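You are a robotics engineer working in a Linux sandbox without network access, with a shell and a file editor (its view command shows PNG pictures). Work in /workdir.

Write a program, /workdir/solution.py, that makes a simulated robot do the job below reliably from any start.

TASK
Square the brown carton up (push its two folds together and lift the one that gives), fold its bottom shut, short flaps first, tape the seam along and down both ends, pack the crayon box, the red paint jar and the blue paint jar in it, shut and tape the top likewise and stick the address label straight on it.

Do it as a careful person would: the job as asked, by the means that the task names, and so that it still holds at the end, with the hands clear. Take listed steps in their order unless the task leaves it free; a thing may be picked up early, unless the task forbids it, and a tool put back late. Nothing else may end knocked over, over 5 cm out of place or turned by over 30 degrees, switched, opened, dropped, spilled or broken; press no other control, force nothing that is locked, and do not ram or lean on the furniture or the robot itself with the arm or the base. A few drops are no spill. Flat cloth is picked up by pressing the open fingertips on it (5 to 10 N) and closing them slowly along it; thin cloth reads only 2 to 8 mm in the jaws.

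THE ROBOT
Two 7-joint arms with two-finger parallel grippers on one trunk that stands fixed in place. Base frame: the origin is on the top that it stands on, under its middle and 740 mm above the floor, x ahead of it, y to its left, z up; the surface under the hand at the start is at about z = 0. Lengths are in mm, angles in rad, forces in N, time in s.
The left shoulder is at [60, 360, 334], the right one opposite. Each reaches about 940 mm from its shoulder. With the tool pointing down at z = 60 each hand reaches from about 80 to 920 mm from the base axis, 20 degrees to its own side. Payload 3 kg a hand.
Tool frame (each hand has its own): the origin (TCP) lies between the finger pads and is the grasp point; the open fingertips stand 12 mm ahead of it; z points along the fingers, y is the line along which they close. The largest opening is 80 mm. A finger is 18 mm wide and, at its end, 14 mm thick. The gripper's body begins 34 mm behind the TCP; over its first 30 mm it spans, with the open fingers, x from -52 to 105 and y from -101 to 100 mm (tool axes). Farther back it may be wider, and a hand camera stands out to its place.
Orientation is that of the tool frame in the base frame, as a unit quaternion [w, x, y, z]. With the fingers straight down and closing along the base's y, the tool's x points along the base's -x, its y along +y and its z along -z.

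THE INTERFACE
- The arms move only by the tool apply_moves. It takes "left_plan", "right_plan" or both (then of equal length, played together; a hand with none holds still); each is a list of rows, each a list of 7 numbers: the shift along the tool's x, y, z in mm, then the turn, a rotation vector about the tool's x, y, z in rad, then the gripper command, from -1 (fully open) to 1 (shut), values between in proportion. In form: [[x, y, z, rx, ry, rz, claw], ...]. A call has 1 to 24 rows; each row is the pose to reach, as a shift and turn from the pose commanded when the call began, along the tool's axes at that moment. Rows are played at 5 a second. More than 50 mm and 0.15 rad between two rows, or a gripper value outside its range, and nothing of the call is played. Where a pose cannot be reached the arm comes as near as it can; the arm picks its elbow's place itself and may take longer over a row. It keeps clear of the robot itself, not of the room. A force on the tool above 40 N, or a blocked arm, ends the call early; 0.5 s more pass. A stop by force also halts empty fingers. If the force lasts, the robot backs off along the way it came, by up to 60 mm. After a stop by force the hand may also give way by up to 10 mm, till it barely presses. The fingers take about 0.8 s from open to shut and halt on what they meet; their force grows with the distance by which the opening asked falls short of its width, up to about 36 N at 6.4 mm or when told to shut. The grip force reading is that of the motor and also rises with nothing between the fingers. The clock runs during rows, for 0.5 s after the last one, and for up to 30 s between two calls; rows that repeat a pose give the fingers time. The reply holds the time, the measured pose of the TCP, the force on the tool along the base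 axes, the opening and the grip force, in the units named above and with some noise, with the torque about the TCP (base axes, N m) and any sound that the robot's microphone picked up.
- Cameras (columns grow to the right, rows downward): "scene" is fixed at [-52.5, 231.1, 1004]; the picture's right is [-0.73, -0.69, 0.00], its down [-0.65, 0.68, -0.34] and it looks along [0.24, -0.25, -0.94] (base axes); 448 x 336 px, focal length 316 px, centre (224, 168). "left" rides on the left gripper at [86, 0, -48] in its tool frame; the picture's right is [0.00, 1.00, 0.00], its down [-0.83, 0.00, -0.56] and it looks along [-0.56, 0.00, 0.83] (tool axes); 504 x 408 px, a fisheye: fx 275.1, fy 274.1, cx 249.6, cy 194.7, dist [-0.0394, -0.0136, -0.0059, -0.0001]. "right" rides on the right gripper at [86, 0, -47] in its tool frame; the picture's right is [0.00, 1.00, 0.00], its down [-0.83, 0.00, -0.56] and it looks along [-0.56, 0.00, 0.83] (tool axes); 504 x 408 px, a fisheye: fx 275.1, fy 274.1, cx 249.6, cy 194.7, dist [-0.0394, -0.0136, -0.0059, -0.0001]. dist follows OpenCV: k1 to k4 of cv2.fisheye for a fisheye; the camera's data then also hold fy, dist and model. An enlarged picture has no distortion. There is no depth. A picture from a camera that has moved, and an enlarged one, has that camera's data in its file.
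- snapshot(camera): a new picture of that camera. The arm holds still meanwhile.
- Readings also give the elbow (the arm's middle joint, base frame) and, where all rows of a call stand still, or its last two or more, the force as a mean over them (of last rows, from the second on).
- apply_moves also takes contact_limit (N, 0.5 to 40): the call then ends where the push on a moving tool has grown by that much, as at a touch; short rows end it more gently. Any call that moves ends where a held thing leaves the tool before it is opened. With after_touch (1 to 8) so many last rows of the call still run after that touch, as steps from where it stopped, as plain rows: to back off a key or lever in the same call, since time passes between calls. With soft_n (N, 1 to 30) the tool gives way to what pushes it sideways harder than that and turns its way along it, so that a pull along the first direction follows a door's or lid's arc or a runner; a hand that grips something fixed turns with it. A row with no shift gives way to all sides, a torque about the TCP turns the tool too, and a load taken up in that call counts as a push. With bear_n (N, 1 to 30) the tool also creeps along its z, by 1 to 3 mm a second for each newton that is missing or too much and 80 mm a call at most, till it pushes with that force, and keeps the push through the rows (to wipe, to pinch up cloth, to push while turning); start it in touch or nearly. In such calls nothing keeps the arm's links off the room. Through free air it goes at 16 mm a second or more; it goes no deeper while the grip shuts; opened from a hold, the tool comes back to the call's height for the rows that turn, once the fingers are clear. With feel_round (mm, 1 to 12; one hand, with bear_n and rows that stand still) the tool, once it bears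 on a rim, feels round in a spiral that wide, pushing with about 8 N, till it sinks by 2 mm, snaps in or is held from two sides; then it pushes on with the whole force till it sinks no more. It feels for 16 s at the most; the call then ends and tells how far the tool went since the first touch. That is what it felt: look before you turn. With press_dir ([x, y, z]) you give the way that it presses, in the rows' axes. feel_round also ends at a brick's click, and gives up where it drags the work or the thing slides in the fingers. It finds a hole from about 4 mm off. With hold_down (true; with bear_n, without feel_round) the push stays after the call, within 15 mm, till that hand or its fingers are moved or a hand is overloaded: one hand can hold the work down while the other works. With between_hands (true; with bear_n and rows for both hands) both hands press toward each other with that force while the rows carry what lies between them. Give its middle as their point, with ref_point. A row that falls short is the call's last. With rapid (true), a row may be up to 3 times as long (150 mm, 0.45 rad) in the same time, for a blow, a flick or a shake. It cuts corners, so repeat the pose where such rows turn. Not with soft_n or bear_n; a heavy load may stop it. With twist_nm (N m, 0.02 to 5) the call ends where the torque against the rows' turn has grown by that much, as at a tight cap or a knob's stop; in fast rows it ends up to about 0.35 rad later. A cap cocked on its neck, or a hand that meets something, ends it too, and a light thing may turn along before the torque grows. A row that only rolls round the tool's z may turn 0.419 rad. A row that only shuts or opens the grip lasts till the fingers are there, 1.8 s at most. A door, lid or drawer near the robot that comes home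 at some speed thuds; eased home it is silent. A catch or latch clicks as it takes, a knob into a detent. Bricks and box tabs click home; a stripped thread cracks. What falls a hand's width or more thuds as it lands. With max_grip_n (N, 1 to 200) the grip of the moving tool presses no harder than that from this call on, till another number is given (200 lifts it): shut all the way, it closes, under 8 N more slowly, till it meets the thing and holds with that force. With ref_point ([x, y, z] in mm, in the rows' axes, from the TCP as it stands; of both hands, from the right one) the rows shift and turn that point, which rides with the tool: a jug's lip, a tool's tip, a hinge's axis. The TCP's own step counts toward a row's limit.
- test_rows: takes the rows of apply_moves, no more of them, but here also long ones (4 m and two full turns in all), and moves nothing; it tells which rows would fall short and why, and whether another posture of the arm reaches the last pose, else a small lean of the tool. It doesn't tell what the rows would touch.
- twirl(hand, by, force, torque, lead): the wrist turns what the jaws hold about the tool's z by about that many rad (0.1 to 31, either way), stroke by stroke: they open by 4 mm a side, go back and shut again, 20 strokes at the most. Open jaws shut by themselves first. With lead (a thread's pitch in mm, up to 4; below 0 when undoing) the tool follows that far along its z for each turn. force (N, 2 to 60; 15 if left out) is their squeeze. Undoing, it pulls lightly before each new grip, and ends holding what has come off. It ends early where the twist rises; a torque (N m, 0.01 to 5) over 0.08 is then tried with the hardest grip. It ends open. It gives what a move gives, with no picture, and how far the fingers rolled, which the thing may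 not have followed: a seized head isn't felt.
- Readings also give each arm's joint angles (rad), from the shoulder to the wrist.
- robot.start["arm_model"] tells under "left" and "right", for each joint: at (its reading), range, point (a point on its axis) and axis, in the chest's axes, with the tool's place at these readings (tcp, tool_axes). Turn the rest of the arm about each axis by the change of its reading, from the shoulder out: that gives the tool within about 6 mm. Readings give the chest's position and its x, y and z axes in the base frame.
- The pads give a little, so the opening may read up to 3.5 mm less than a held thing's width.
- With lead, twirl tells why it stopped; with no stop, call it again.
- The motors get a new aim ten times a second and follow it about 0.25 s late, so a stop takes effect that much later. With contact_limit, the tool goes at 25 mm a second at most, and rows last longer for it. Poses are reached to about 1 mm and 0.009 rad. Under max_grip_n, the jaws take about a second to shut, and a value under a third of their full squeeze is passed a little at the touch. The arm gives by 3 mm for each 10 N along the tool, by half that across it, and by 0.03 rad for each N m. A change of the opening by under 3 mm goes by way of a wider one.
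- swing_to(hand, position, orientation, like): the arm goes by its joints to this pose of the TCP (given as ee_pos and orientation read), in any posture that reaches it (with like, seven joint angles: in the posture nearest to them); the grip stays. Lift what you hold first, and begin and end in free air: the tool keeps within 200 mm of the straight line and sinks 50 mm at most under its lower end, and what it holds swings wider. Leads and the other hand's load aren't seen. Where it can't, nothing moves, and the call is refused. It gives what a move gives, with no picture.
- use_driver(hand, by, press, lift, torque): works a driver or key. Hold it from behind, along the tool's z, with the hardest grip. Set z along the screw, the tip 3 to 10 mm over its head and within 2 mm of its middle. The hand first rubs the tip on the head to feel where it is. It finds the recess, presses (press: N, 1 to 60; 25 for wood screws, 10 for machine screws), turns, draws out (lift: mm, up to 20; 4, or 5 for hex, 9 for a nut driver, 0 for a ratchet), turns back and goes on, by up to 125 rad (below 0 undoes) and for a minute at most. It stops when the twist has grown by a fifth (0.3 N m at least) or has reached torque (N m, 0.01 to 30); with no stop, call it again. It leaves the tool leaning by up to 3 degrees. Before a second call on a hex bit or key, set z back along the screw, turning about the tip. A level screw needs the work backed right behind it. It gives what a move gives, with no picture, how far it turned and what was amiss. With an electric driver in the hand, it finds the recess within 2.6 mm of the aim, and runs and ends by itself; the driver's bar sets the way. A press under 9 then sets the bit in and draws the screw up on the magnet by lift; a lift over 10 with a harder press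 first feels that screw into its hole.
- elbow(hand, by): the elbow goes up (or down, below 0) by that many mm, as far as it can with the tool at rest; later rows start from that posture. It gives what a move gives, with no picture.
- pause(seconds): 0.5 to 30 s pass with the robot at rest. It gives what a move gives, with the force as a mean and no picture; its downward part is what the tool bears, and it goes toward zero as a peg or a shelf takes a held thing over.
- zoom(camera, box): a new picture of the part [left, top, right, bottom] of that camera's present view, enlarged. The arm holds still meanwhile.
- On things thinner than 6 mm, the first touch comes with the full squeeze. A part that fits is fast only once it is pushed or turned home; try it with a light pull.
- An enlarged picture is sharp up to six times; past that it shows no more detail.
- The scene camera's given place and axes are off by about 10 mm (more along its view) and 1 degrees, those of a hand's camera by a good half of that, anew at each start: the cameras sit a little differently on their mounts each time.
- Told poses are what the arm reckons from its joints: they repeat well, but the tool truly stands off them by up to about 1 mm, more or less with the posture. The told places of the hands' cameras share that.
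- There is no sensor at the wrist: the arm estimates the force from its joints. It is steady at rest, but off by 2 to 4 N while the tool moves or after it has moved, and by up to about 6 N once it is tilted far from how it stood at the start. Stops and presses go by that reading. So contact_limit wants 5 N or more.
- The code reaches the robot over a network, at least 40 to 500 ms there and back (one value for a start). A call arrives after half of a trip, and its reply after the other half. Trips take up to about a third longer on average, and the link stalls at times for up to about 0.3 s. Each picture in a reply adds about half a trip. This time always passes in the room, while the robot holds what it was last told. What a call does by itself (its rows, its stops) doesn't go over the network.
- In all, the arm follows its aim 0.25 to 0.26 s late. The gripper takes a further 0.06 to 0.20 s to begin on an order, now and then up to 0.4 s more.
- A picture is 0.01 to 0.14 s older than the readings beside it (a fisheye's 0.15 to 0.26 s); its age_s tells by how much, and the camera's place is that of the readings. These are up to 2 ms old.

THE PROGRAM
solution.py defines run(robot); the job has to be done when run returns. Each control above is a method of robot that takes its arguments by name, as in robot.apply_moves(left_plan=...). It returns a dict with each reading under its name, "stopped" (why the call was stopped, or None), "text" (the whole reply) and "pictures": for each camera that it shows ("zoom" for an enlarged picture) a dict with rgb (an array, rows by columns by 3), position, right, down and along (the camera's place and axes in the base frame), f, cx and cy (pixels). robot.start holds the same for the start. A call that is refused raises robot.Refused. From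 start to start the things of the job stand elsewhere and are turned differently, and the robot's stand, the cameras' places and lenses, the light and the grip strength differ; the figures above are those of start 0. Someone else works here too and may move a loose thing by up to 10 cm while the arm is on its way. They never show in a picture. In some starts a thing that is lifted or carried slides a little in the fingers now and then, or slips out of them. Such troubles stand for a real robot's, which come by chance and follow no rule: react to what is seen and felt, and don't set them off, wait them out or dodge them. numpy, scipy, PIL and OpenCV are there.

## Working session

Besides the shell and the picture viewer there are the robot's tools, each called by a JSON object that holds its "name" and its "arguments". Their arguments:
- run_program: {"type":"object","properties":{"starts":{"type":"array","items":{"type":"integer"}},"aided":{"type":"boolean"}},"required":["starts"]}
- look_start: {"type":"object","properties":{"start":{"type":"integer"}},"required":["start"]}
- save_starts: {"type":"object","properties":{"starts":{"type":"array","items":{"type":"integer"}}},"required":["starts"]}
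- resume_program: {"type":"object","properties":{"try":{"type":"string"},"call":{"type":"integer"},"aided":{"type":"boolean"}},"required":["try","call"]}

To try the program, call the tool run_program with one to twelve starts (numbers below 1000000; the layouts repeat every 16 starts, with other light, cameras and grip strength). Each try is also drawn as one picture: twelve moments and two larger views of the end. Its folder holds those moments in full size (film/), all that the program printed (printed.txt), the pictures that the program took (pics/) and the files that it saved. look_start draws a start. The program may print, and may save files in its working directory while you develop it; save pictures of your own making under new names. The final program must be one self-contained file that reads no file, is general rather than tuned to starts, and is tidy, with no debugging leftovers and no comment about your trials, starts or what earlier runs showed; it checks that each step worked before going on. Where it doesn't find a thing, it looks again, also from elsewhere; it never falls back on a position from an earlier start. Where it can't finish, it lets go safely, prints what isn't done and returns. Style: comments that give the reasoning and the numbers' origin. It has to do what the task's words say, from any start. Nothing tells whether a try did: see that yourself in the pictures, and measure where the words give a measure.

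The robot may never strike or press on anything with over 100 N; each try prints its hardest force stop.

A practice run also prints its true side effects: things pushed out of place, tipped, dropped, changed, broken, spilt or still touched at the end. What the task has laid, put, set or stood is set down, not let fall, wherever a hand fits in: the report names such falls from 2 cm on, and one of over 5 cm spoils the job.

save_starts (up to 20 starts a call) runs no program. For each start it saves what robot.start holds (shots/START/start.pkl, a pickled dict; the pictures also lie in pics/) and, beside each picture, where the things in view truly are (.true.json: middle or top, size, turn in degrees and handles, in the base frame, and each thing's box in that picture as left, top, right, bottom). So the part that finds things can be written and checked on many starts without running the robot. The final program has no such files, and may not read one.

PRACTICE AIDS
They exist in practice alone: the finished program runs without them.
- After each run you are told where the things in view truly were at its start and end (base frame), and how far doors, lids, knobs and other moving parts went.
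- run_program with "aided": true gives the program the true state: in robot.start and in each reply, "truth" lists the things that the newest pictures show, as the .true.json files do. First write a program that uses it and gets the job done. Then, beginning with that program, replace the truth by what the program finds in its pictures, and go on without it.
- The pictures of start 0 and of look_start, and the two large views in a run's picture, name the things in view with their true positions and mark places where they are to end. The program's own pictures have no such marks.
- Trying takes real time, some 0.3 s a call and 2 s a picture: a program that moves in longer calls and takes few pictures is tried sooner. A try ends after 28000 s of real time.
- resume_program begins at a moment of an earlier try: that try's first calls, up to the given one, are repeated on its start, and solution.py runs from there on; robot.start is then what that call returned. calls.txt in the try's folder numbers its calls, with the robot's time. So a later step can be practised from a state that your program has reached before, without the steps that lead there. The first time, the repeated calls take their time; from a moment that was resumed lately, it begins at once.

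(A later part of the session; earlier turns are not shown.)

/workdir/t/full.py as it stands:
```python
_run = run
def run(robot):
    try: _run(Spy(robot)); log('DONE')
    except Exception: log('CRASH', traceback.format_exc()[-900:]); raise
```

```bash
cd /workdir && cat src/i_job.py
```

```text
# ------------------------------------------------------------------ packing, the label, and the whole job

# Where the cameras first look from, at what, and how they are turned. The views overlap and are
# turned differently, as calibrate needs.
STATIONS = {"left": [((380, 230, 360), (300, 150, 0), 90), ((330, 120, 420), (380, -40, 0), 200),
                     ((280, 20, 380), (240, 0, 0), 150), ((295, 210, 345), (150, 140, 0), 60)],
            "right": [((300, -250, 400), (180, -260, 0), 90), ((320, -430, 420), (380, -330, 0), 20),
                      ((330, -560, 380), (200, -500, 0), 120), ((380, -600, 380), (330, -560, 0), 170)]}
LEAFLET_ASIDE = flat_pose(515, -835, -90 * DEG)     # the table is bare at its far right
FLOOR = 8.0                                         # of the carton: two layers of card

# How an item is held and stowed. The hand is too long for the carton, so it goes in rolled toward
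# one end and leaning over one side, and stands the item on its lower edge. The short flaps will
# sweep through both ends of the carton: the low box may lie there, the jars must keep to the middle.
#   width, height: the item's; pinch: where the fingertips come, in the item's frame;
#   turns: how the hand may stand to it; slot: its middle's pose in the carton just before it is let go.
Stowage = collections.namedtuple("Stowage", "width height pinch turns slot")
BOX_STOWAGE = Stowage(52, 22, (0, 30, 9), (0, 180), pose((-35, 3, 36), turn(Y, 22 * DEG) @ turn(X, 10 * DEG)))
JAR_STOWAGES = [Stowage(48, 40, (0, 3, 23), range(0, 360, 45),
                        pose((15, 29 * side, 39.5), turn(Z, (90 - 61 * side) * DEG) @ turn(Y, -12 * side * DEG)))
                for side in (1, -1)]

LABEL_BALLS = np.array([(x, y, -2, 12) for x in (-35, 0, 35) for y in (-22, 0, 22)], float)
PINCH = -33.0       # the fingertips' x on the label: the less of its glue they touch, the better
# Ways of the pinched point, as x and z from the label's middle. When the label is laid, its free
# end meets the carton first; then it bends down flat as the hand sinks.
PEEL = [(-75, 60), (-55, 0), (PINCH, 0), (-31, 15), (-22, 40), (-5, 70), (20, 110)]
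LAY = [(-10, 95), (-10, 62), (-20, 50), (-25.5, 40), (-29, 30), (-30.5, 24)]
WITHDRAW = [(-39, 30), (-65, 34), (-105, 70)]


def label_grip(swing):
    """The tool on the label: one finger above, one below, turned by `swing` degrees in its plane."""
    return placed(turn(Z, swing * DEG) @ axes(X, x=Y), (0, 0, TIP), PINCH * X)


def label_tilt(pitch, x=PINCH, z=0.0):
    """The label tipped down by `pitch` degrees about its pinched point, with that point at x, z.
    The wrist can't point level, so the label is always held tipped."""
    return placed(turn(Y, pitch * DEG), PINCH * X, (x, 0, z))


class Job(TapeWork):

    def __init__(self, robot):
        super().__init__(robot)
        self.leaflet, self.board, self.label = leaflet(), goods_board(), label()
        self.feeder = Thing("label feeder", [], [FEEDER])
        self.items = dict(zip([crayon_box(), jar("red paint jar", RED), jar("blue paint jar", BLUE)],
                              [BOX_STOWAGE] + JAR_STOWAGES))
        self.leaflet_home = None

    def survey(self):
        """Calibrate both hand cameras and find everything, each thing in its part of the table.
        Till then the arms stay above the height of whatever may stand there."""
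        self.things = []
        self.unseen = [Block((430, -450, 0), (722, 110, 275)), Block((-100, -700, 0), (722, 400, 130))]
        self.follow(**{h: [moved(arm.aim, Z * max(0, 350 - arm.aim[2, 3]))] for h, arm in self.arm.items()})
        views = {hand: self.calibrate(hand, STATIONS[hand]) for hand in ("right", "left")}

        def locate(thing, hands, x, y, z, yaw, reach, spin):
            thing.T = flat_pose(x, y, yaw * DEG, z)
            if not self.spot(thing, [view for hand in hands for view in views[hand]], (reach, spin)):
                self.search(thing, hands, reach + 60, min(spin + 30, 90))
            self.things.append(thing)

        locate(self.leaflet, ["right", "left"], 510, -165, 0, -90, 150, 30)
        locate(self.carton, ["right", "left"], 150, -200, 0, -90, 180, 50)
        locate(self.gun, ["right"], 170, -540, 0, 10, 160, 60)
        locate(self.label, ["left"], 30, 160, 75, 0, 110, 50)
        for item in self.items:
            locate(item, ["left"], 310, 120, BOARD_TOP, 0, 230, 90)
        locate(self.board, ["left"], *np.mean([item.T[:2, 3] for item in self.items], 0), 0, 0, 80, 90)
        self.feeder.T = self.label.T
        self.things.append(self.feeder)
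        self.unseen = []
        self.park("left")

    # -------------------------------------------------------------- the leaflet

    def move_leaflet(self, goal):
        """Pinch the leaflet's upper edge and carry it just above the table. On its way in, the hand
        first stops in front of that edge, to see the face."""
        def way_in(camera):
            edge, R = LEAFLET_FACE @ pose((0, 1, 293)), turn(Y, -35 * camera * DEG) @ axes(-Z, x=camera * X)
            return [edge @ pose(R=turn(X, a * DEG) @ R) @ pose(-Z * d) for a, d in ((45, 110), (12, 45), (0, 0))]

        def lifting(T, way):
            return [T @ P for P in way] + [moved(T @ way[-1], Z * 4)]

        def paths(T):
            return [lifting(T, way_in(camera)) + lifting(goal, way_in(camera))[::-1] for camera in (1, -1)]

        self.grip("right", 50)
        path = self.reach_for(self.leaflet, "right", paths, least=-8)
        if self.leaflet_home is None:
            self.leaflet_home = self.leaflet.T
        self.move("right", *path[1:3], speed=90)
        self.take("right", self.leaflet, 3.5)
        self.follow(right=path[3:-2])
        short = self.arm["right"].aim @ inv(path[-3])       # of the goal, if the arm was stopped
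        self.let_go("right", 50, short @ goal)
        self.move("right", *[short @ P for P in path[-2:]])
        self.find(self.leaflet, ["right"])
        off, askew = gap(self.leaflet.T, goal)
        if off > 25 or askew > 12 * DEG:
            raise Failed("the leaflet did not stay where it was put")

    def return_leaflet(self):
        self.park("left")
        self.move_leaflet(self.leaflet_home)

    def clear_place(self):
        """Take the carton toward the robot, off the leaflet's place and off its way there."""
        lane = [leaflet(T) for T in densify([LEAFLET_ASIDE, self.leaflet_home], 60, 1)]
        self.things += lane
        places = [min((flat_pose(x, y, a * DEG) for x in range(340, 229, -10)), key=lambda T: self.crowding([T]))
                  for y in (-130, -160, -100, -190, -70) for a in (100, 115)]
        del self.things[-len(lane):]
        outline = self.carton.rims()
        places = [T for T in places if all(passing.distance(at(T, outline)).min() > 10 for passing in lane)]
        self.carry(self.best_place(places, self.carton.marked, lambda T: [(self.carton.T, T)]))

    # -------------------------------------------------------------- packing

    def at_carton(self, thing):
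        """Whether the thing lies in or on the carton."""
        return (np.abs(at(inv(self.carton.T), thing.T[:3, 3])[:2]) < (HALF_LONG - 20, HALF_WIDE - 20)).all()

    def pack(self, item):
        how = self.items[item]
        grip = placed(turn(X, 22 * DEG) @ axes(-Z, x=Y), (0, 0, TIP), how.pinch)
        balls = np.array([(0, y, 26, 26) for y in (-how.pinch[1], how.pinch[1])], float)

        def stowing(T):
            end = T @ how.slot @ pose(-Z * how.height / 2) @ grip
            return [[moved(end, Z * 150), moved(end, Z * 60), end]]

        def picking(T):
            """An item may have fallen next to the carton, so the hand keeps off that as well as it can."""
            grips = [T @ pose(R=turn(Z, a * DEG)) @ grip for a in how.turns]
            room = [(self.carton.distance(at(G, HAND_BALLS[:, :3])) - HAND_BALLS[:, 3]).min() for G in grips]
            return [[moved(G, Z * 90), G, moved(G, Z * 70)] + stowing(self.carton.T)[0]
                    for G, spare in zip(grips, room) if spare > min(0, max(room) - 15)]

        if self.arm["left"].held:
            self.travel("left", *stowing(self.carton.T), skip=[self.carton], least=-8)
        elif not self.at_carton(item):
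            path = self.fetch(item, "left", 72, picking, skip=[item, self.board, self.carton], least=-3)
            self.move("left", *path[:2], speed=80)
            self.take("left", item, how.width, balls)
            self.move("left", path[2], speed=100)
            self.move("left", moved(between(path[2], path[3], 0.4), Z * 0.6 * (path[3] - path[2])[2, 3]), path[3])
        if self.arm["left"].held:
            if not self.find(self.carton, ["left"]):
                self.travel("left", *stowing(self.carton.T), skip=[self.carton], least=-8)
            dev_held(self, "left")  #DEV
            above, inside, end = stowing(self.carton.T)[0]
            self.move("left", above, inside)
            self.touch("left", -Z * 66, speed=20)
            resting = self.carton.T @ how.slot
            self.let_go("left", how.width + 8, flat_pose(*resting[:2, 3], yaw_of(resting), FLOOR))
            self.move("left", self.arm["left"].aim @ pose(-Z * 15), above, speed=80)   # out from under a lid's rim
            self.find(item, ["left"])
        log("item at", at(inv(self.carton.T), item.T[:3, 3]))  #DEV
        if not self.at_carton(item):
            raise Failed(f"the {item.name} is not in the carton")
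        self.things.remove(item)

    # -------------------------------------------------------------- the label

    def label_place(self):
        """On the long flap nearer to the robot, along the seam."""
        return self.top() @ flat_pose(0, HALF_WIDE / 2, np.pi)

    def over_label(self, x, z, y=0):
        """The right tool, with the edge of its fingertips at this point of the label's place."""
        return self.label_place() @ placed(down(0, 25 * DEG), (9, 0, TIP), (x, y, z))

    def peel_label(self):
        """Pinch the end that overhangs the feeder, and draw it up and over."""
        holds = list(itertools.product((38, 44), (25, 10, -10)))

        def paths(T):
            return [[T @ label_tilt(pitch, *p) @ label_grip(swing) for p in PEEL] for pitch, swing in holds]

        self.grip("left", 24)
        self.park("right")
        path = self.reach_for(self.label, "left", paths, skip=[self.label, self.feeder])
        grip = label_grip(holds[np.argmin([gap(other[0], path[0])[1] for other in paths(self.label.T)])][1])
        self.move("left", *path[:3], speed=50)
        self.follow(left=[(moved(path[2], Z * 3), 0)], speed=5, dwell=5)    # the end bends up in the jaws
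        for T in path[3:]:      # a call for each, since the robot may stop as the label settles in the jaws
            self.follow(left=[T], speed=40)
        log("take label", self.arm["left"].width, self.match(self.label, [self.view("left")], 16, 6)[1])  #DEV
        if MOCK: self.arm["left"].width = 0.3  #DEV
        if self.arm["left"].width < 0.15 and self.spot(self.label, [self.view("left")], (16, 6)):
            raise Failed("the label stayed on the feeder")
        self.hold("left", self.label, grip, LABEL_BALLS)

    def lay_label(self):
        """The left hand lays the label down, and lets go while the right one holds it there."""
        arm = self.arm["left"]

        def poses(steps):
            return [self.label_place() @ label_tilt(45, *p) @ arm.held_at for p in steps]

        self.travel("left", poses([(-60, 130)] + LAY), load=NO_LOAD, least=-5, fingers=False)
        self.grip("right", 80)
        self.reach_for(self.carton, "right", lambda T: [[self.over_label(*p) for p in ((105, 170), (30, 30), (30, 0))]],
                       least=-5)
        self.move("left", *poses(LAY[:1]))
        # The right camera faces the label, and sees whether it has turned in the jaws.
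        view, hanging = self.view("right"), label()
        view.robot, hanging.T = [], arm.T @ inv(arm.held_at) @ label_tilt(4)    # it droops that much
        seen, support = fit(hanging, [view], [], 10, 15 * DEG, hanging.T[:3, :3])
        log("hanging", support, (inv(hanging.T) @ seen)[:3, 3], yaw_of(inv(hanging.T) @ seen) / DEG); dev_dump("hang", (hanging, view, seen))  #DEV
        if support > 0.4:
            arm.held_at = about(PINCH * X, Z, -yaw_of(inv(hanging.T) @ seen)) @ arm.held_at
        for T in poses(LAY):
            self.follow(left=[T], speed=30)
        self.move("right", (self.over_label(90, 80), 24), self.over_label(30, 30), self.over_label(30, 6), speed=80)
        self.follow(right=[self.over_label(30, -3)], speed=20)
        self.let_go("left", 12, self.label_place())
        self.things.remove(self.label)
        self.move("left", *poses(WITHDRAW[:2]), speed=20)
        self.move("left", *poses(WITHDRAW[2:]))
        self.move("right", self.over_label(30, 15))

    def place_label(self):
        if self.at_carton(self.label):
            return
        if not self.arm["left"].held:
            self.peel_label()
        self.lay_label()

    def press_label(self):
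        """Press the label on all over, and see that it lies straight."""
        self.park("left")
        self.grip("right", 24)
        for x in (38, 12, -14, -40):
            self.move("right", *[self.over_label(x, z, y) for y in (-8, 8) for z in (8, 2, -3, 8)], speed=50)
        self.move("right", (self.over_label(50, 80), 80))
        if not self.spot(self.label, [self.view("right")], (30, 20)):
            raise Failed("the label is not seen on the carton")
        log("label", gap(self.label.T, self.label_place())[0], gap(self.label.T, self.label_place())[1] / DEG)  #DEV
        if gap(self.label.T, self.label_place())[1] > 6 * DEG:
            raise Failed("the label sticks askew")

    # -------------------------------------------------------------- the order of the work

    def stages(self):
        """What there is to do, as steps of a name, an action and its arguments. Within a stage, each
        step needs the ones before it; the later stages need only the first."""
        return [[("find the things", self.survey),
                 ("move the leaflet aside", self.move_leaflet, LEAFLET_ASIDE),
                 ("square the carton", self.square),
                 ("stand it bottom up", self.bring_to_taping),
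                 ("fold the bottom shut", self.shut_flaps, 156, 3),
                 ("tape the bottom", self.tape),
                 ("turn the carton over", self.turn_over),
                 ("spread the top flaps", self.spread_flaps),
                 *[(f"pack the {item.name}", self.pack, item) for item in self.items],
                 ("fold the top shut", self.shut_flaps, 160, 15),
                 ("bring the carton to the taping place", self.bring_to_taping),
                 ("tape the top", self.tape)],
                [("put the tape gun back", self.return_gun)],
                [("lay the label on", self.place_label),
                 ("press the label on", self.press_label)],
                [("take the carton off the leaflet's place", self.clear_place),
                 ("put the leaflet back", self.return_leaflet)]]

    def steps(self): return [step for stage in self.stages() for step in stage]  #DEV
    def work(self, steps):
        """Do the steps in turn till one fails for good; gives those that are left undone."""
        for number, (name, *action) in enumerate(steps):
            try:
                dev_step(self, name)  #DEV
                self.insist(*action)
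            except Exception as why:    # whatever it is, the hands must still let go safely
                if not isinstance(why, Failed): log("CRASH", traceback.format_exc()[-700:])  #DEV
                print(f"Could not {name}: {why}.")
                self.clear_hands()
                return steps[number:]
        return []

    def clear_hands(self):
        for hand, arm in self.arm.items():
            with contextlib.suppress(Failed):
                if arm.held:
                    self.set_down(hand)
            with contextlib.suppress(Failed):
                self.rise(hand)
                self.park(hand)


def run(robot):
    job = Job(robot)
    sealing, *finishing = job.stages()
    undone = job.work(sealing)
    sealed = not undone
    for steps in finishing:
        undone += job.work(steps) if sealed else steps
    job.clear_hands()
    if undone:
        print(f"Not done: {'; '.join(step[0] for step in undone)}.")
    else:
        print("The carton is packed, taped and labelled.")
```

```bash
cd /workdir && cat src/g_carton.py
```

```text
# ------------------------------------------------------------------ work on the carton
# The places are those at which both arms can do a step within their joints' ranges. At the last
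# two the carton stands with its seam (its x) toward the left hand.

SQUARING_PLACE = flat_pose(478, -250, -90 * DEG)
TAPING_PLACE = flat_pose(457, -146, 104 * DEG)
PACKING_PLACE = flat_pose(443, -226, 108 * DEG)
END = {"left": 1, "right": -1}      # each hand's end of the seam
HALF_SHUT = 47                      # degrees to which the creased long flaps spring back
LOWER_CREASE = vec(30, 0, 4)        # of the flat carton, between its long and its short lower wall


def squaring_grip(angle, squeeze):
    """Both tools, in the flat carton's frame, when it has opened by `angle` degrees and each hand
    aims `squeeze` mm beyond its fold. The short wall that gives turns about its lower crease; from
    72 degrees on it stays and the other fold rises, or the carton would topple.
    A flat finger would lock the two layers together, so each hand leans and meets its fold with
    the fingertips' edge alone, at the crease's height."""
    wall = np.interp(angle, [0, 40, 80], [0, 40, 72])
    left = LOWER_CREASE + turn(Y, (angle - wall) * DEG) @ vec(-200, 0, 0)
    right = LOWER_CREASE + turn(Y, -wall * DEG) @ vec(140, 0, 0)
    inward = unit(right - left) * squeeze
    opened = np.interp(angle, [8, 30], [0, 1])      # then the tips lie outside and under the creases
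    left_lean = np.interp(angle, [40, 80], [10, 24])
    right_lean = np.interp(angle, [8, 40, 80, 140], [18, 0, 0, 48])
    return {"left": placed(down(np.pi, left_lean * DEG), (-9, 0, TIP), left + inward + opened * vec(-3, 0, -1)),
            "right": placed(down(np.pi, -right_lean * DEG), (9, 0, TIP), right - inward + opened * vec(3, 0, -4))}


def flap_paths(hand, kind, first, last):
    """Ways for a fingertip to push a flap from one angle to another (degrees), from the middle of
    the walls. Fingers cling to card, so the tip rolls on the flap at a fixed distance from the
    crease. Short flaps are pushed with one finger of the open hand, which can reach into the
    carton; long ones with the shut hand, leaning toward its own end to leave room for the other."""
    way, long = np.sign(last - first), kind == "long"
    radius, roll = ((60, 6) if way > 0 else (52, 0)) if long else ((48, 20) if way > 0 else (52, 20))
    crease = pose(R=turn(Z, (1 - END[hand] + long) * np.pi / 2)) @ pose(HINGE[kind])
    paths = []
    for camera in (1, -1):
        R = turn(Y, roll * DEG) @ turn(X, long * 21 * DEG) @ axes(-Z, x=camera * Y)
        R = R if long else turn(Z, -camera * 15 * DEG) @ R
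        inner = -np.sign(R[0, 1])
        corners = np.array([(x, inner * y, TIP) for x in (-9, 9) for y in ((-14, 14) if long else (40, 54))]) @ R.T
        flank = R @ vec(0, 0.32 * inner * (way if long else way > 0), -1)    # a finger's back tapers
        flank /= norm(flank[::2])
        path, before, r = [], None, radius
        for a in np.linspace(first, last, 1 + round(abs(last - first) / 8)) * DEG:
            along, facing = vec(-np.sin(a), 0, np.cos(a)), way * vec(np.cos(a), 0, np.sin(a))
            corner = corners[np.argmin(corners @ facing)]
            if flank @ facing > 0:      # the tip lies on the flap, else the flap's edge on the finger
                r += 0 if before is None else along @ (corner - before)
                touch = r * along
            else:
                touch = FLAP * along - (FLAP - r) * flank
            p, before = touch + 2 * facing - corner, corner
            p[1] = -20 * long - corners[:, 1].mean()
            path.append(crease @ pose(p, R))
        paths.append(path)
    return paths


class CartonWork(Eyes):
    """Squares the carton, turns it and folds its flaps."""

    def __init__(self, robot):
        super().__init__(robot)
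        self.carton = Carton(quarters=1, walls=2)       # flat, x toward the fold that gives

    def match(self, thing, views, reach, spin):
        """Till the flaps lock them, the carton's walls give at every touch: fit their angle too."""
        if thing is self.carton and 45 < thing.shape["walls"] < 90:
            if MOCK: views = []  #DEV
            angles = range(65, 90, 3)
            supports = [fit(thing.variant(walls=a), views, self.others(thing), reach, spin * DEG)[1] for a in angles]
            if max(supports) >= 0.5:
                thing.reshape(walls=angles[np.convolve(supports, (1, 3, 1), "same").argmax()])
            log("walls", thing.shape["walls"])  #DEV
        return super().match(thing, views, reach, spin)

    def search(self, thing, hands, reach=240, spin=90):
        """What falls next to the carton may have knocked it aside."""
        if isinstance(thing, Loose) and self.fallen and self.carton.distance(thing.middle()) < 150:
            with contextlib.suppress(Failed):
                super().search(self.carton, hands, 150, 30)
        super().search(thing, hands, reach, spin)

    def crowding(self, poses, shapes=None):
        """By how much the carton at these poses comes closer than 15 mm to the other things."""
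        points = [p for shape in shapes or self.carton.marked for p, _ in shape.edges(12)]
        others = self.others(self.carton) + self.frame[:3]
        return sum(max(0, 15 - min(other.distance(at(T, points)).min() for other in others)) for T in poses)

    # -------------------------------------------------------------- squaring

    def draw_out(self):
        """Slide the flat carton to where both hands reach its folds, under two pressed fingertips."""
        def lane(T):
            goals = [moved(SQUARING_PLACE, Y * d) for d in (0, 15, -15, 30, -30, 45)]
            lanes = [[T, moved(G, X * part * (T[0, 3] - G[0, 3])), G] for G in goals for part in (0, 0.3, 0.6, 0.85)]
            return min(lanes, key=lambda way: self.crowding(densify(way, 20, 0.1)))

        def paths(T):
            presses = [pose((-110, y, 9 + TIP), down(a * DEG)) for y, a in ((45, 90), (60, 135), (60, 45))]
            return [[moved(T @ P, Z * 110)] + [moved(W @ P, Z * 10) for W in lane(T)] for P in presses]

        for _ in range(4):
            self.grip("left", 80)
            path = self.reach_for(self.carton, "left", paths, fingers=False)
            goal = lane(self.carton.T)[-1]
            off, askew = gap(self.carton.T, goal)
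            if off < 25 and askew < 13 * DEG:
                return
            self.move("left", path[1])
            if self.touch("left", -Z * 22):
                self.follow(left=[self.arm["left"].aim], dwell=4, bear_n=10)
                sunk = Z * (self.arm["left"].aim - path[1])[2, 3]
                self.follow(left=[moved(T, sunk) for T in path[2:]], speed=90, spin=0.4, bear_n=10)
                self.carton.T = goal
            self.shift("left", Z * 110)
        raise Failed("the flat carton would not slide to the place for squaring")

    def open_carton(self, left_lift, right_lift):
        """Push the folds together and lift the one that gives; tells whether the carton opened.
        The lifts (mm) vary where the fingertips meet the folds."""
        def apart(T, hand, mm, up):
            return moved(T @ squaring_grip(2, -mm)[hand], Z * up)

        def paths(T):
            return {h: [[apart(T, h, 8, 110), apart(T, h, 8, 2)]
                        + [T @ squaring_grip(a, 0)[h] for a in (40, 80, 110, 136)]] for h in OTHER}

        def lead(*stages, speed=50, **limit):
            """Take both hands through stages, each an angle and a squeeze."""
            steps = [s for a, b in zip(stages, stages[1:]) for s in np.linspace(a, b, 4)[1:]]
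            grips = {h: [moved(T @ squaring_grip(*s)[h], Z * lift[h]) for s in steps] for h in OTHER}
            return self.follow(speed=speed, **grips, **limit)

        for hand in OTHER:
            self.grip(hand, 50)
        self.approach(self.carton, paths, fingers=False, least=-5)
        T, lift = self.carton.T, {"left": left_lift, "right": right_lift}
        # The edges must meet the creases within a millimetre, so each hand feels for the table.
        self.move_both(left=[apart(T, "left", 8, 4)], right=[apart(T, "right", 8, 1.5)], speed=70)
        for hand, arm in self.arm.items():
            if not self.touch(hand, -Z * 12, speed=3):
                raise Failed("the table was not felt beside the carton")
            lift[hand] += np.clip(at(arm.T, [(9, 0, TIP), (-9, 0, TIP)])[:, 2].min(), -2, 2)
            log("table", hand, at(arm.T, [(9, 0, TIP), (-9, 0, TIP)])[:, 2].min(), arm.force)  #DEV
        lead((2, -8), (2, -8), (2, -3), speed=20)
        for arm in self.arm.values():
            arm.aim = moved(arm.aim, Z * (arm.T - arm.aim)[2, 3])
        stopped = lead((2, -3), (2, 12))
        log("edges", at(inv(T) @ self.arm["left"].T, (-9, 0, TIP)), at(inv(T) @ self.arm["right"].T, (9, 0, TIP)), self.arm["left"].force - self.arm["right"].force)  #DEV
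        stopped = stopped or lead((2, 12), (8, 12), (14, 10), (20, 8), (28, 6))
        # Opened by 28 degrees the folds are 330 mm apart; lifted as one plank they stay 340.
        span = norm(at(self.arm["left"].T, (-9, 0, TIP)) - at(self.arm["right"].T, (9, 0, TIP)))
        log("span", span, self.arm["left"].force - self.arm["right"].force)  #DEV
        if MOCK: span = 330  #DEV
        if stopped or not 326 < span < 335:
            self.follow(right=[apart(T, "right", 4, 2)], left=[apart(T, "left", 4, 2)], speed=40)
            self.move_both(**{h: [apart(T, h, 12, 4), apart(T, h, 12, 110)] for h in OTHER})
            return False
        # The creases spring back by about 55 degrees, so they are bent on to their stop at 135.
        stopped = lead((28, 6), (40, 6), (60, 3), (80, 2), (110, 2), (128, 2))
        if not stopped:
            lead((128, 2), (136, 2), speed=10, contact_limit=8)
            self.rest(30)
        if stopped or lead((130, 2), (120, 0), (100, -1), (89, -1)):
            raise Failed("the carton stuck while it was squared")
        # It now leans on the left hand, which lowers it gently: a fall would knock it askew again.
        self.carton.T = T @ flat_pose(-54, 0, np.pi)
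        self.carton.reshape(quarters=-1, walls=81)      # the short flaps will press it wholly square
        along, holding = T[:3, 0], self.arm["left"].aim
        edge, crease = at(holding, (-9, 0, TIP)), at(T, LOWER_CREASE)
        lowered = [moved(holding, at(about(crease, T[:3, 1], -a * DEG), edge) - edge) for a in (5, 10, 14.5)]
        self.shift("right", along * 50, speed=40)
        self.move("left", *lowered, moved(lowered[-1], -along * 25), speed=25)
        self.move_both(**{h: [moved(self.arm[h].aim, -END[h] * along * 25 + Z * 30)] for h in OTHER})
        return True

    def square(self):
        if self.carton.shape["walls"] > 45:
            return
        for lifts in ((-0.2, 0), (0.3, 0.5), (-0.2, -0.8), (-0.6, 0.8), (0.6, 0), (0, 1.5)):
            self.draw_out()
            if self.open_carton(*lifts):
                return
        raise Failed("the carton would not open")

    # -------------------------------------------------------------- carrying and turning

    def lifting_paths(self, T, goal, rolled_height=None, leans=(35, 22)):
        """Ways for the hands to press the end walls between their open fingers and take the carton
        from T to the goal; given the height of its middle afterward, with a quarter turn about the
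        seam. The hands then begin leaning against that turn and end leaning with it. Walls that
        are askew are pressed square on the way. A path has 13 poses: two on the way in, the hold,
        seven in the air, the hold at the goal, and two on the way out."""
        A = T @ pose(Z * self.carton.height)
        if rolled_height is None:
            B, lifted = goal @ pose(Z * self.carton.height), self.carton.height + 8
            holds = [(lean, 0, vec(0, 0, 10)) for lean in leans]
        else:
            B, lifted = goal @ pose(Z * rolled_height, turn(X, np.pi / 2)), 152     # flap tips swing at 140
            # Off the walls' middle, where the hands would else come too near the table.
            spot = {ON_FLAPS: vec(0, 0, 20), HALF_WIDE: vec(0, 0, 0), SHUT: vec(0, 15, 15)}[rolled_height]
            holds = [(lean, back, spot) for lean, back in ((41, 39), (42, 46), (45, 55))]
        way = [between(A, B, s) for s in np.linspace(0, 1, 7)]
        way = [A] + [moved(K, Z * (lifted - K[2, 3])) for K in way] + [B]
        askew = (self.carton.shape["walls"] - 90) * DEG * np.interp(range(len(way)), (1, 5), (1, 0))

        def path(end, lean, back, spot):
            tool = placed(turn(X, -back * DEG) @ down((1 - end) * np.pi / 2, lean * DEG), (-9, 0, TIP), spot)

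            def off_wall(mm, slant=0.0):
                return pose(end * (HALF_LONG + mm) * X, turn(Y if self.carton.shape["quarters"] else Z, slant)) @ tool

            pressing = [K @ off_wall(-4.5, slant) for K, slant in zip(way, askew)]      # about 10 N
            return [A @ off_wall(mm, askew[0]) for mm in (45, 9)] + pressing + [B @ off_wall(mm) for mm in (4, 45)]

        return {hand: [path(END[hand], *hold) for hold in holds] for hand in OTHER}

    def find_as(self, shapes):
        """After a mishap the carton may have any of these shapes, and lie up to 200 mm away. The
        arms keep above all that room till it is found. Gives the number of its shape."""
        T = self.carton.T
        self.unseen = [Block((-140, -280, 0), (140, 280, 2 * ON_FLAPS), T)]
        views = [view for hand, end in END.items()
                 for view in self.look(hand, at(T, (end * 220, 60, 450)), at(T, Z * 100))]
        self.unseen = []
        fits = [fit(self.carton.variant(**shape), views, self.others(self.carton), 200, 30 * DEG) for shape in shapes]
        best = np.argmax([support for _, support in fits])
        log("fallen carton", len(views), [s for _, s in fits])  #DEV
        self.carton.reshape(**shapes[best])
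        self.carton.T = fits[best][0]
        self.find(self.carton)
        return best

    def fetch_back(self, shapes):
        """Find the carton that has slipped out from between the hands. If it still has the first of
        these shapes, take it back to where the arms could turn it."""
        origin, (left, right) = self.carton.T, (arm.T[:3, 3] for arm in self.arm.values())
        self.carton.T = flat_pose(*(left + right)[:2] / 2, np.arctan2(*(left - right)[1::-1]))
        for hand in OTHER:
            self.rise(hand)
        if self.find_as(shapes) == 0 and gap(self.carton.T, origin)[0] > 40:
            self.carry(origin)

    def carry(self, goal, rolled_height=None):
        """Take the carton to the goal between the hands, and feel on the way that it is still there."""
        def lead(steps, closer, **how):
            """Go through these steps, each hand so many mm closer to the other; gives their squeeze."""
            apart = unit((np.array(paths["left"]) - paths["right"])[:, :3, 3])
            nearer = {h: [moved(paths[h][k], -END[h] * closer * apart[k]) for k in steps] for h in OTHER}
            self.move_both(**nearer, **how)
            log("squeeze", steps[-1], closer, (self.arm["left"].force - self.arm["right"].force) @ apart[steps[-1]] / 2)  #DEV
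            if MOCK: return 10 * (steps[-1] > 1)  #DEV
            return (self.arm["left"].force - self.arm["right"].force) @ apart[steps[-1]] / 2

        after = self.carton.rolled() if rolled_height else self.carton
        for hand in OTHER:
            self.grip(hand, 60)
        for closer in (0, 1.5, 3, 4.5):
            paths = self.approach(self.carton, lambda T: self.lifting_paths(T, goal, rolled_height))
            idle = lead([1], 0)
            if lead([2], closer, speed=25) - idle > 5.5:
                break
            lead([1, 0], 0, speed=40)       # the walls may have given way, so they are looked at anew
        else:
            raise Failed("the hands did not get hold of the carton")
        for steps in ([3], [4, 5, 6], [7, 8, 9]):       # up, halfway, over the goal
            try:
                squeeze = lead(steps, closer, speed=90, spin=0.5) - idle
            except Failed:      # back the way they came, so as not to let it fall
                here = np.argmin([gap(P, self.arm["left"].T) @ vec(1, 200) for P in paths["left"][:10]])
                lead(range(max(here, 2), 1, -1), closer, speed=50, spin=0.4)
                lead([0], 0)
                raise
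            if squeeze < 3.5:       # the reading drifts by that much, so feel once more from closer
                closer += 3
                if lead(steps[-1:], closer, speed=25) - idle < 3.5:
                    lead(steps[-1:], -50)
                    self.fetch_back([self.carton.shape, after.shape])
                    raise Failed("the carton slipped out of the hands")
        lead([10], closer, speed=55)
        self.carton.T = goal
        self.carton.reshape(**after.shape)
        lead([11, 12], 0, speed=55)

    def best_place(self, places, shapes, carries):
        """The first of the places at which these shapes are clear of the other things and the
        carries(place) leave the arms 6 mm to spare; else the one that comes nearest to that."""
        rated = []
        for place in places:
            spare = 6 - self.crowding([place], shapes)
            for carry, hand in itertools.product(carries(place), OTHER):
                if spare > max((r[0] for r in rated), default=-99):
                    ways = self.choices(hand, self.lifting_paths(*carry)[hand], -99, skip=[self.carton], other=False)
                    spare = min(spare, ways[0].margin if ways else -99)
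            rated.append((spare, place))
            log("place", place[:2, 3], yaw_of(place) / DEG, spare)  #DEV
            if spare == 6:
                break
        return max(rated, key=lambda r: r[0])[1]

    def bring_to_taping(self):
        """Stand the carton at the taping place, with a quarter turn if it lies on its side. Walls
        that are askew will turn back by half of that when the short flaps press them square."""
        height = ON_FLAPS if self.carton.shape["quarters"] else None
        place = TAPING_PLACE @ flat_pose(0, 0, min(90 - self.carton.shape["walls"], 12) / 2 * DEG)
        places = [moved(place, vec(x, y, 0)) for x, y in ((0, 0), (-8, 0), (-5, -18), (12, -15), (22, -25))]
        self.carry(self.best_place(places, Carton().marked, lambda T: [(self.carton.T, T, height)]), height)

    def mend_place(self):
        """A mishap in taping may have shifted the carton from where the arms can work on it."""
        if gap(self.carton.T, TAPING_PLACE)[0] > 70:
            self.bring_to_taping()
            self.park("left")

    def turn_over(self):
        """Two quarter turns, or what is left of them, to a place with room for the spread flaps."""
        def rolls(place):
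            if self.carton.shape["lower"]:
                return [(self.carton.T, place, SHUT if self.carton.shape["quarters"] else None)]
            halfway = between(self.carton.T, place, 0.9)
            return [(self.carton.T, halfway, HALF_WIDE), (halfway, place, SHUT)]

        if not self.carton.shape["lower"]:
            self.mend_place()
        places = [moved(PACKING_PLACE, vec(x, y, 0)) for x, y in ((0, 0), (10, -15), (10, -45), (10, -80), (-18, 10))]
        for _, goal, height in rolls(self.best_place(places, Carton(lower=90, short=-130, long=-100).marked, rolls)):
            self.carry(goal, height)

    # -------------------------------------------------------------- flaps

    def fold(self, kind, last, stays, hold=0, **limit):
        """Push both flaps of a kind toward the angle `last` and hold them there for some seconds,
        after which they spring back to about `stays`. Tells whether they went far enough for that."""
        way = np.sign(last - self.carton.shape[kind])
        first = self.carton.shape[kind] - 14 * way

        def with_way_in(path, beside):
            """The finger comes down well outside a flap that leans outward, and then goes under it."""
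            return [moved(path[0], beside + Z * 80), moved(path[0], beside)] + path

        def paths(T):
            C, outward = T @ pose(Z * self.carton.height), (8 * Y if kind == "long" else 16 * X) * (first < -30)
            return {h: [[C @ P for P in with_way_in(path, END[h] * outward)]
                        for path in flap_paths(h, kind, first, last)] for h in OTHER}

        for hand in OTHER:
            self.grip(hand, 0 if kind == "long" else 80)
        chosen = self.approach(self.carton, paths, least=-8)
        self.move_both(**{h: chosen[h][:3] for h in OTHER}, speed=80)
        arcs = {h: chosen[h][2:] for h in OTHER}
        stopped = self.follow(**{h: arcs[h][1:] for h in OTHER}, speed=50, **limit)
        angles = np.linspace(first, last, len(arcs["left"]))
        here = np.argmin([gap(P, self.arm["left"].aim)[0] for P in arcs["left"]])
        log("fold", kind, last, stopped, angles[here], self.arm["left"].force, self.arm["right"].force); dev_state(self)  #DEV
        creased = (angles[here] - stays) * way > 30
        if creased and hold:
            self.rest(30 if stopped else hold)
        # Back along the same arc till the flaps have let go of the fingers, then up.
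        free = np.abs(angles - (stays - 35 * way)).argmin() if creased else 0
        self.move_both(**{h: arcs[h][free:here + 1][::-1] + [moved(arcs[h][free], Z * 80)] for h in OTHER}, speed=90)
        if creased:
            self.carton.reshape(walls=90, **{kind: stays})
        return creased

    def spread_flaps(self):
        """Fold the top flaps outward: upright, they would keep the hand from reaching the floor."""
        for kind, last, stays in (("short", -152, -77), ("long", -118, -51)):
            if self.carton.shape[kind] != stays and not self.fold(kind, last, stays):
                raise Failed("the top flaps would not fold outward")
        self.park("right")

    def short_flaps_lie(self):
        """A flap that lies over the opening is three times as bright as the gap beside it or more."""
        lid, steps = self.carton.T @ pose(Z * (self.carton.height + HINGE["short"][2] + 2)), []
        for view, end in itertools.product([self.view(hand) for hand in OTHER], END.values()):
            eye, light = view.T[:3, 3], []
            for xs in (np.arange(50, 76, 5), np.arange(-12, 13, 5)):
                p = grid(lid, end * xs, np.arange(-50, 51, 10))
                shown = view.sees(p) & (self.carton.entry(eye, unit(p - eye)) > norm(p - eye) - 3)
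                light.append(view.colour(p, view.logarithms())[shown, 0])
            if min(map(len, light)) > 10:
                steps.append(np.median(light[0]) - np.median(light[1]))
        log("lie", steps)  #DEV
        if MOCK: return True  #DEV
        return all(step > 0.55 for step in steps)

    def shut_flaps(self, depth, hold):
        """The short flaps are creased far into the carton, so that they spring back to level and
        no further; if one stands any higher, the long flaps catch on its edge."""
        for _ in range(4):
            before = self.carton.shape["short"]
            if not self.fold("short", depth, 90, hold, contact_limit=30):
                continue
            if not self.short_flaps_lie():
                self.carton.reshape(short=max(min(before, 0) - 20, -95))
            elif self.fold("long", 94, HALF_SHUT, 12, contact_limit=18):
                return
            else:
                self.carton.reshape(short=75, long=max(self.carton.shape["long"], -20))
                depth, hold = min(depth + 6, 164), 30
        raise Failed("the flaps would not fold shut")
```

```bash
cd /workdir && cat src/f_eyes.py; cp solution.py /tmp/resume_239.py; python3 build.py t/full.py; timeout 400 ./m.sh 4 11; cp /tmp/resume_239.py solution.py
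```

```text
# ------------------------------------------------------------------ looking

# Places within each hand's easy reach, among which to choose one that is bare.
BARE = {"left": list(itertools.product((280, 380, 480), (20, 110, 200))), "right": [(440, -470), (410, -520)]}


def down(heading, lean=0.0):
    """Axes of a tool that points down, its camera toward the heading and its back leaning that way."""
    return turn(Z, heading) @ turn(Y, lean) @ axes(-Z, x=X)


class Eyes(Motion):
    """Finds things with the hand cameras. The scene camera is left aside: it is too coarse for
    this work, and the arms hide much from it."""

    def __init__(self, robot):
        super().__init__(robot)
        self.mount = {h: inv(self.arm[h].T) @ View(robot.start["pictures"][h]).told for h in OTHER}
        self.fix = {h: np.eye(4) for h in OTHER}

    def view(self, hand):
        picture = self.robot.snapshot(camera=hand)["pictures"][hand]
        palm = Block((-22, -101, -96), (22, 101, -29), self.arm[hand].T)
        return View(picture, self.fix[hand], self.frame + [arm.as_obstacle() for arm in self.arm.values()] + [palm])

    def look(self, hand, eye, target, turns=range(0, 360, 45)):
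        """A view of a point from a place, the picture's right toward any of `turns` (degrees);
        given as a list, which is empty if the camera can't get there."""
        cameras = [pose(eye, axes(vec(*target) - eye, x=level(a * DEG))) for a in turns]
        try:
            self.travel(hand, *[[T @ inv(self.mount[hand])] for T in cameras], least=15)
        except Failed:
            log("no look", hand, vec(*eye))  #DEV
            return []
        self.rest()     # pictures are older than the readings, so the arm must have come to rest
        return [self.view(hand)]

    def calibrate(self, hand, stations):
        """Learn how the hand's camera sits from views of the table; gives these views."""
        views = [view for eye, target, a in stations for view in self.look(hand, eye, target, [a])]
        if MOCK: return views  #DEV
        middle = np.mean([target for _, target, _ in stations], 0)
        points = grid(pose(middle), np.arange(-250, 300.0), np.arange(-300, 300.0))
        shown = {view: view.sees(points[::5, ::5]).repeat(5, 0).repeat(5, 1) for view in views}
        matches = [(a, b, *table_matches(a, b, points, shown[a], shown[b]))
                   for a, b in itertools.combinations(views, 2)]
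        self.fix[hand] = mount_error(matches, self.random)
        log("calibrated", hand, self.fix[hand][:3, 3], rotvec(self.fix[hand][:3, :3]) / DEG, [len(m[2]) for m in matches])  #DEV
        for view in views:
            view.T = view.told @ self.fix[hand]
        return views

    def others(self, thing):
        return [other for other in self.things if other is not thing]

    def match(self, thing, views, reach, spin):
        """The best pose for a thing within `reach` mm and `spin` degrees of its own, and its support."""
        spin *= DEG * (abs(thing.T[2, 2]) < 0.9 or isinstance(thing.marked[0], Block))      # else it is round
        if MOCK: views = []  #DEV
        return dev_spot(self, thing, views, reach, spin, *fit(thing, views, self.others(thing), reach, spin))  #DEV
        return fit(thing, views, self.others(thing), reach, spin)

    def spot(self, thing, views, *ranges, guesses=None):
        """Look for a thing in ever wider ranges (reach, spin) till it shows clearly, and update its
        pose. A chance likeness just where the thing was expected is rare, so that counts for more,
        and casts doubt on a likeness elsewhere that is not far better."""
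        expected, found = thing.T, []
        for guess, (reach, spin) in itertools.product(guesses or [expected], ranges):
            thing.T = guess
            T, support = self.match(thing, views, reach, spin)
            found.append((support * (4 / 3 if gap(T, expected)[0] < 12 else 1), T))
            if found[-1][0] > 0.9:
                break
        best = max(support for support, _ in found)
        support, T = next(f for f in found if f[0] >= 0.94 * best)      # of near equals, the likelier
        doubtful = not guesses and gap(T, found[0][1])[0] > 20 and support < 1.5 * found[0][0]
        clear = support >= thing.enough and not doubtful
        thing.T = T if clear else expected
        return clear

    def search(self, thing, hands, reach=240, spin=90):
        """Look for a thing from one side after another. One that may have fallen can lie any way
        round and on top of another, which it takes two views to tell."""
        middle, views, loose = thing.middle(), [], isinstance(thing, Loose)
        for bearing, hand in itertools.product((150, 210, 90, 270, 0, 180), hands):
            eye = vec(*middle[:2], 330 + middle[2] / 2) + 130 * level(bearing * DEG)
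            eye[0] = np.clip(eye[0], 260, 520)      # where the hands have room
            if self.arm[OTHER[hand]].as_obstacle().distance(eye) < 200:
                self.park(OTHER[hand])
            new = self.look(hand, eye, middle)
            views = views[-1:] + new
            if new and len(views) > loose:
                if self.spot(thing, views, (reach, 180 if loose else spin), guesses=thing.guesses()):
                    return
        raise Failed(f"the {thing.name} was not found")

    def find(self, thing, hands=tuple(OTHER)):
        """Update a thing's pose; tells whether the hands could stay where they were for that."""
        views = [self.view(hand) for hand in hands]
        if self.spot(thing, views, (16, 6), (130, 45)):
            return True
        self.search(thing, hands)
        return False

    def approach(self, thing, paths, **how):
        """Bring one hand or both to the start of their work on a thing. paths(T) gives each hand's
        choice of paths for the thing at T. The thing may be moved while the arms are on their way,
        so it is looked at on arrival. Gives each hand's path, fitted to what was seen."""
        how.setdefault("skip", [thing])
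        hidden = False      # whether it proved to be in its place, though it didn't show from there
        for _ in range(5):
            planned, choices = thing.T, paths(thing.T)
            try:
                if len(choices) == 2:
                    chosen = self.travel_both(choices, **how)
                else:
                    chosen = {hand: self.travel(hand, *choices[hand], **how) for hand in choices}
            except Bumped:      # perhaps into the thing itself, so see where it is before the next try
                for hand in choices:
                    self.rise(hand)
                self.search(thing, list(choices))
                raise
            stayed = hidden or self.find(thing, list(chosen))
            off, askew = gap(planned, thing.T)
            if stayed and off < 12 and askew < 5 * DEG:
                return {hand: paths(thing.T)[hand][number] for hand, number in chosen.items()}
            hidden = not stayed and off < 12
        raise Failed(f"the {thing.name} was never where the hands came to it")

    def reach_for(self, thing, hand, paths, **how):
        return self.approach(thing, lambda T: {hand: paths(T)}, **how)[hand]

    # -------------------------------------------------------------- after a mishap

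    def lower(self, hand):
        """Lower what the hand holds till it rests, let go, and draw the fingers away."""
        arm = self.arm[hand]
        self.touch(hand, -Z * arm.aim[2, 3])
        self.let_go(hand, min(arm.width + 24, 80), arm.T @ inv(arm.held_at))
        self.follow(**{hand: [arm.aim @ pose(-Z * 60)]}, speed=40)

    def set_down(self, hand, tilted=UPRIGHT):
        """Put down what the hand holds, with these axes and on bare table if it can get there."""
        arm = self.arm[hand]
        place = max(BARE[hand], key=lambda p: min(thing.distance(vec(*p, 50)) for thing in self.things))
        for yaw in (-30, 0, -60, -100, 45, -140, 90, 135, 180):     # best first, for the tape gun
            G = arm.held.lying(turn(Z, yaw * DEG) @ tilted, (*place, 0)) @ arm.held_at
            try:
                self.travel(hand, [moved(G, Z * 70), moved(G, Z * 30)], least=5)
                break
            except Failed:
                if not arm.held:
                    raise
        self.lower(hand)

    def put_right(self, thing, hand):
        """Take a fallen thing as it lies and set it down on bare table, tipped toward its proper side."""
        rest = thing.rest()
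        self.park(OTHER[hand])
        self.grip(hand, rest.width + 28)

        def paths(T):
            """To the grips at which the hand points down and stays off the thing and the table."""
            ends = [thing.lying(R, (0, 0, 0)) for R in (rest.turned, tilted)]
            for side, lean in itertools.product((1, -1), (-45, -30, -20, 0, 20, 30, 45)):
                G = pose(rest.pinch, turn(rest.across, lean * DEG) @ axes(-rest.turned[2], y=side * rest.across))
                centres = at(G, HAND_BALLS[:, :3])
                room = [at(end, centres)[:, 2] for end in ends] + [thing.distance(at(thing.T, centres))]
                if (room > HAND_BALLS[:, 3]).all() and all((end @ G)[2, 2] < -0.35 for end in ends):
                    yield [T @ G @ pose(-Z * 90), T @ G]

        how, tilted = {"skip": [thing], "fingers": False, "least": -20}, rest.tilted
        if not self.choices(hand, paths(thing.T), **how):
            tilted = rest.turned        # first bring it within better reach
        log("put right", thing.name, [r is rest for r in thing.rests].index(True), tilted is rest.tilted)  #DEV
        path = self.reach_for(thing, hand, lambda T: list(paths(T)), **how)
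        if thing.rest() is rest:
            self.fallen = thing, [hand]     # if the jaws miss it, it lies otherwise than it seemed to
            self.move(hand, *path, speed=25, contact_limit=12)
            self.take(hand, thing, rest.width, np.insert(thing.rims()[::3], 3, 10, axis=1))
            self.fallen = None
            self.follow(**{hand: [moved(path[-1], Z * 60)]}, speed=60)
            self.set_down(hand, tilted)
            self.search(thing, [hand], 120)

    def fetch(self, thing, hand, opening, paths, **how):
        """Like reach_for, for a thing that may have fallen so that it can't be taken as it lies."""
        for _ in range(4):
            if thing.upright():
                with contextlib.suppress(Failed):
                    self.grip(hand, opening)
                    path = self.reach_for(thing, hand, paths, **how)
                    if thing.upright():
                        return path
            self.put_right(thing, hand)
        raise Failed(f"the {thing.name} would not lie so that it can be taken")

    def insist(self, action, *arguments, tries=10):
        """Repeat an action that fails. Each action begins from whatever state it finds."""
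        for arm in self.arm.values():
            arm.balked.clear()
        for tries_left in reversed(range(tries)):
            try:
                if self.fallen:
                    self.search(*self.fallen)
                    self.fallen = None
                return action(*arguments)
            except Failed as why:
                log("FAILED", why, " > ".join(f.name for f in traceback.extract_tb(sys.exc_info()[2])[1:]))  #DEV
                if not tries_left:
                    self.fallen = None
                    raise
                print(f"Trying again, as {why}.")
                for hand in ("right", "left"):
                    self.rise(hand)


== 4
s3 place [457.0 -146.0] 108.5 6;s6 place [443.0 -226.0] 108.0 6;s12 place [457.0 -146.0] 104.0 6;s17 place [300.0 -130.0] 100.0 6;s18 DONE;
== 11
s3 place [457.0 -146.0] 108.5 6;s6 place [443.0 -226.0] 108.0 6;s12 place [457.0 -146.0] 104.0 6;s17 place [290.0 -130.0] 100.0 6;s18 DONE;
```

```bash
cd /workdir && cmp solution.py /tmp/resume_239.py && sed -n 160,172p runs/082_start239/calls.txt | cut -c1-160
```

```text
160 375.3 s apply_moves
161 378.5 s apply_moves
162 378.6 s snapshot
163 380.7 s apply_moves
164 383.2 s swing_to
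165 384.9 s swing_to
166 385.0 s snapshot
167 390.8 s swing_to
168 392.4 s swing_to
169 394.0 s swing_to
170 395.8 s swing_to
171 397.6 s swing_to
172 399.1 s swing_to
```

{"name": "resume_program", "arguments": {"try": "082_start239", "call": 168}}

```text
start 239: the simulator could not run this start; take another
```

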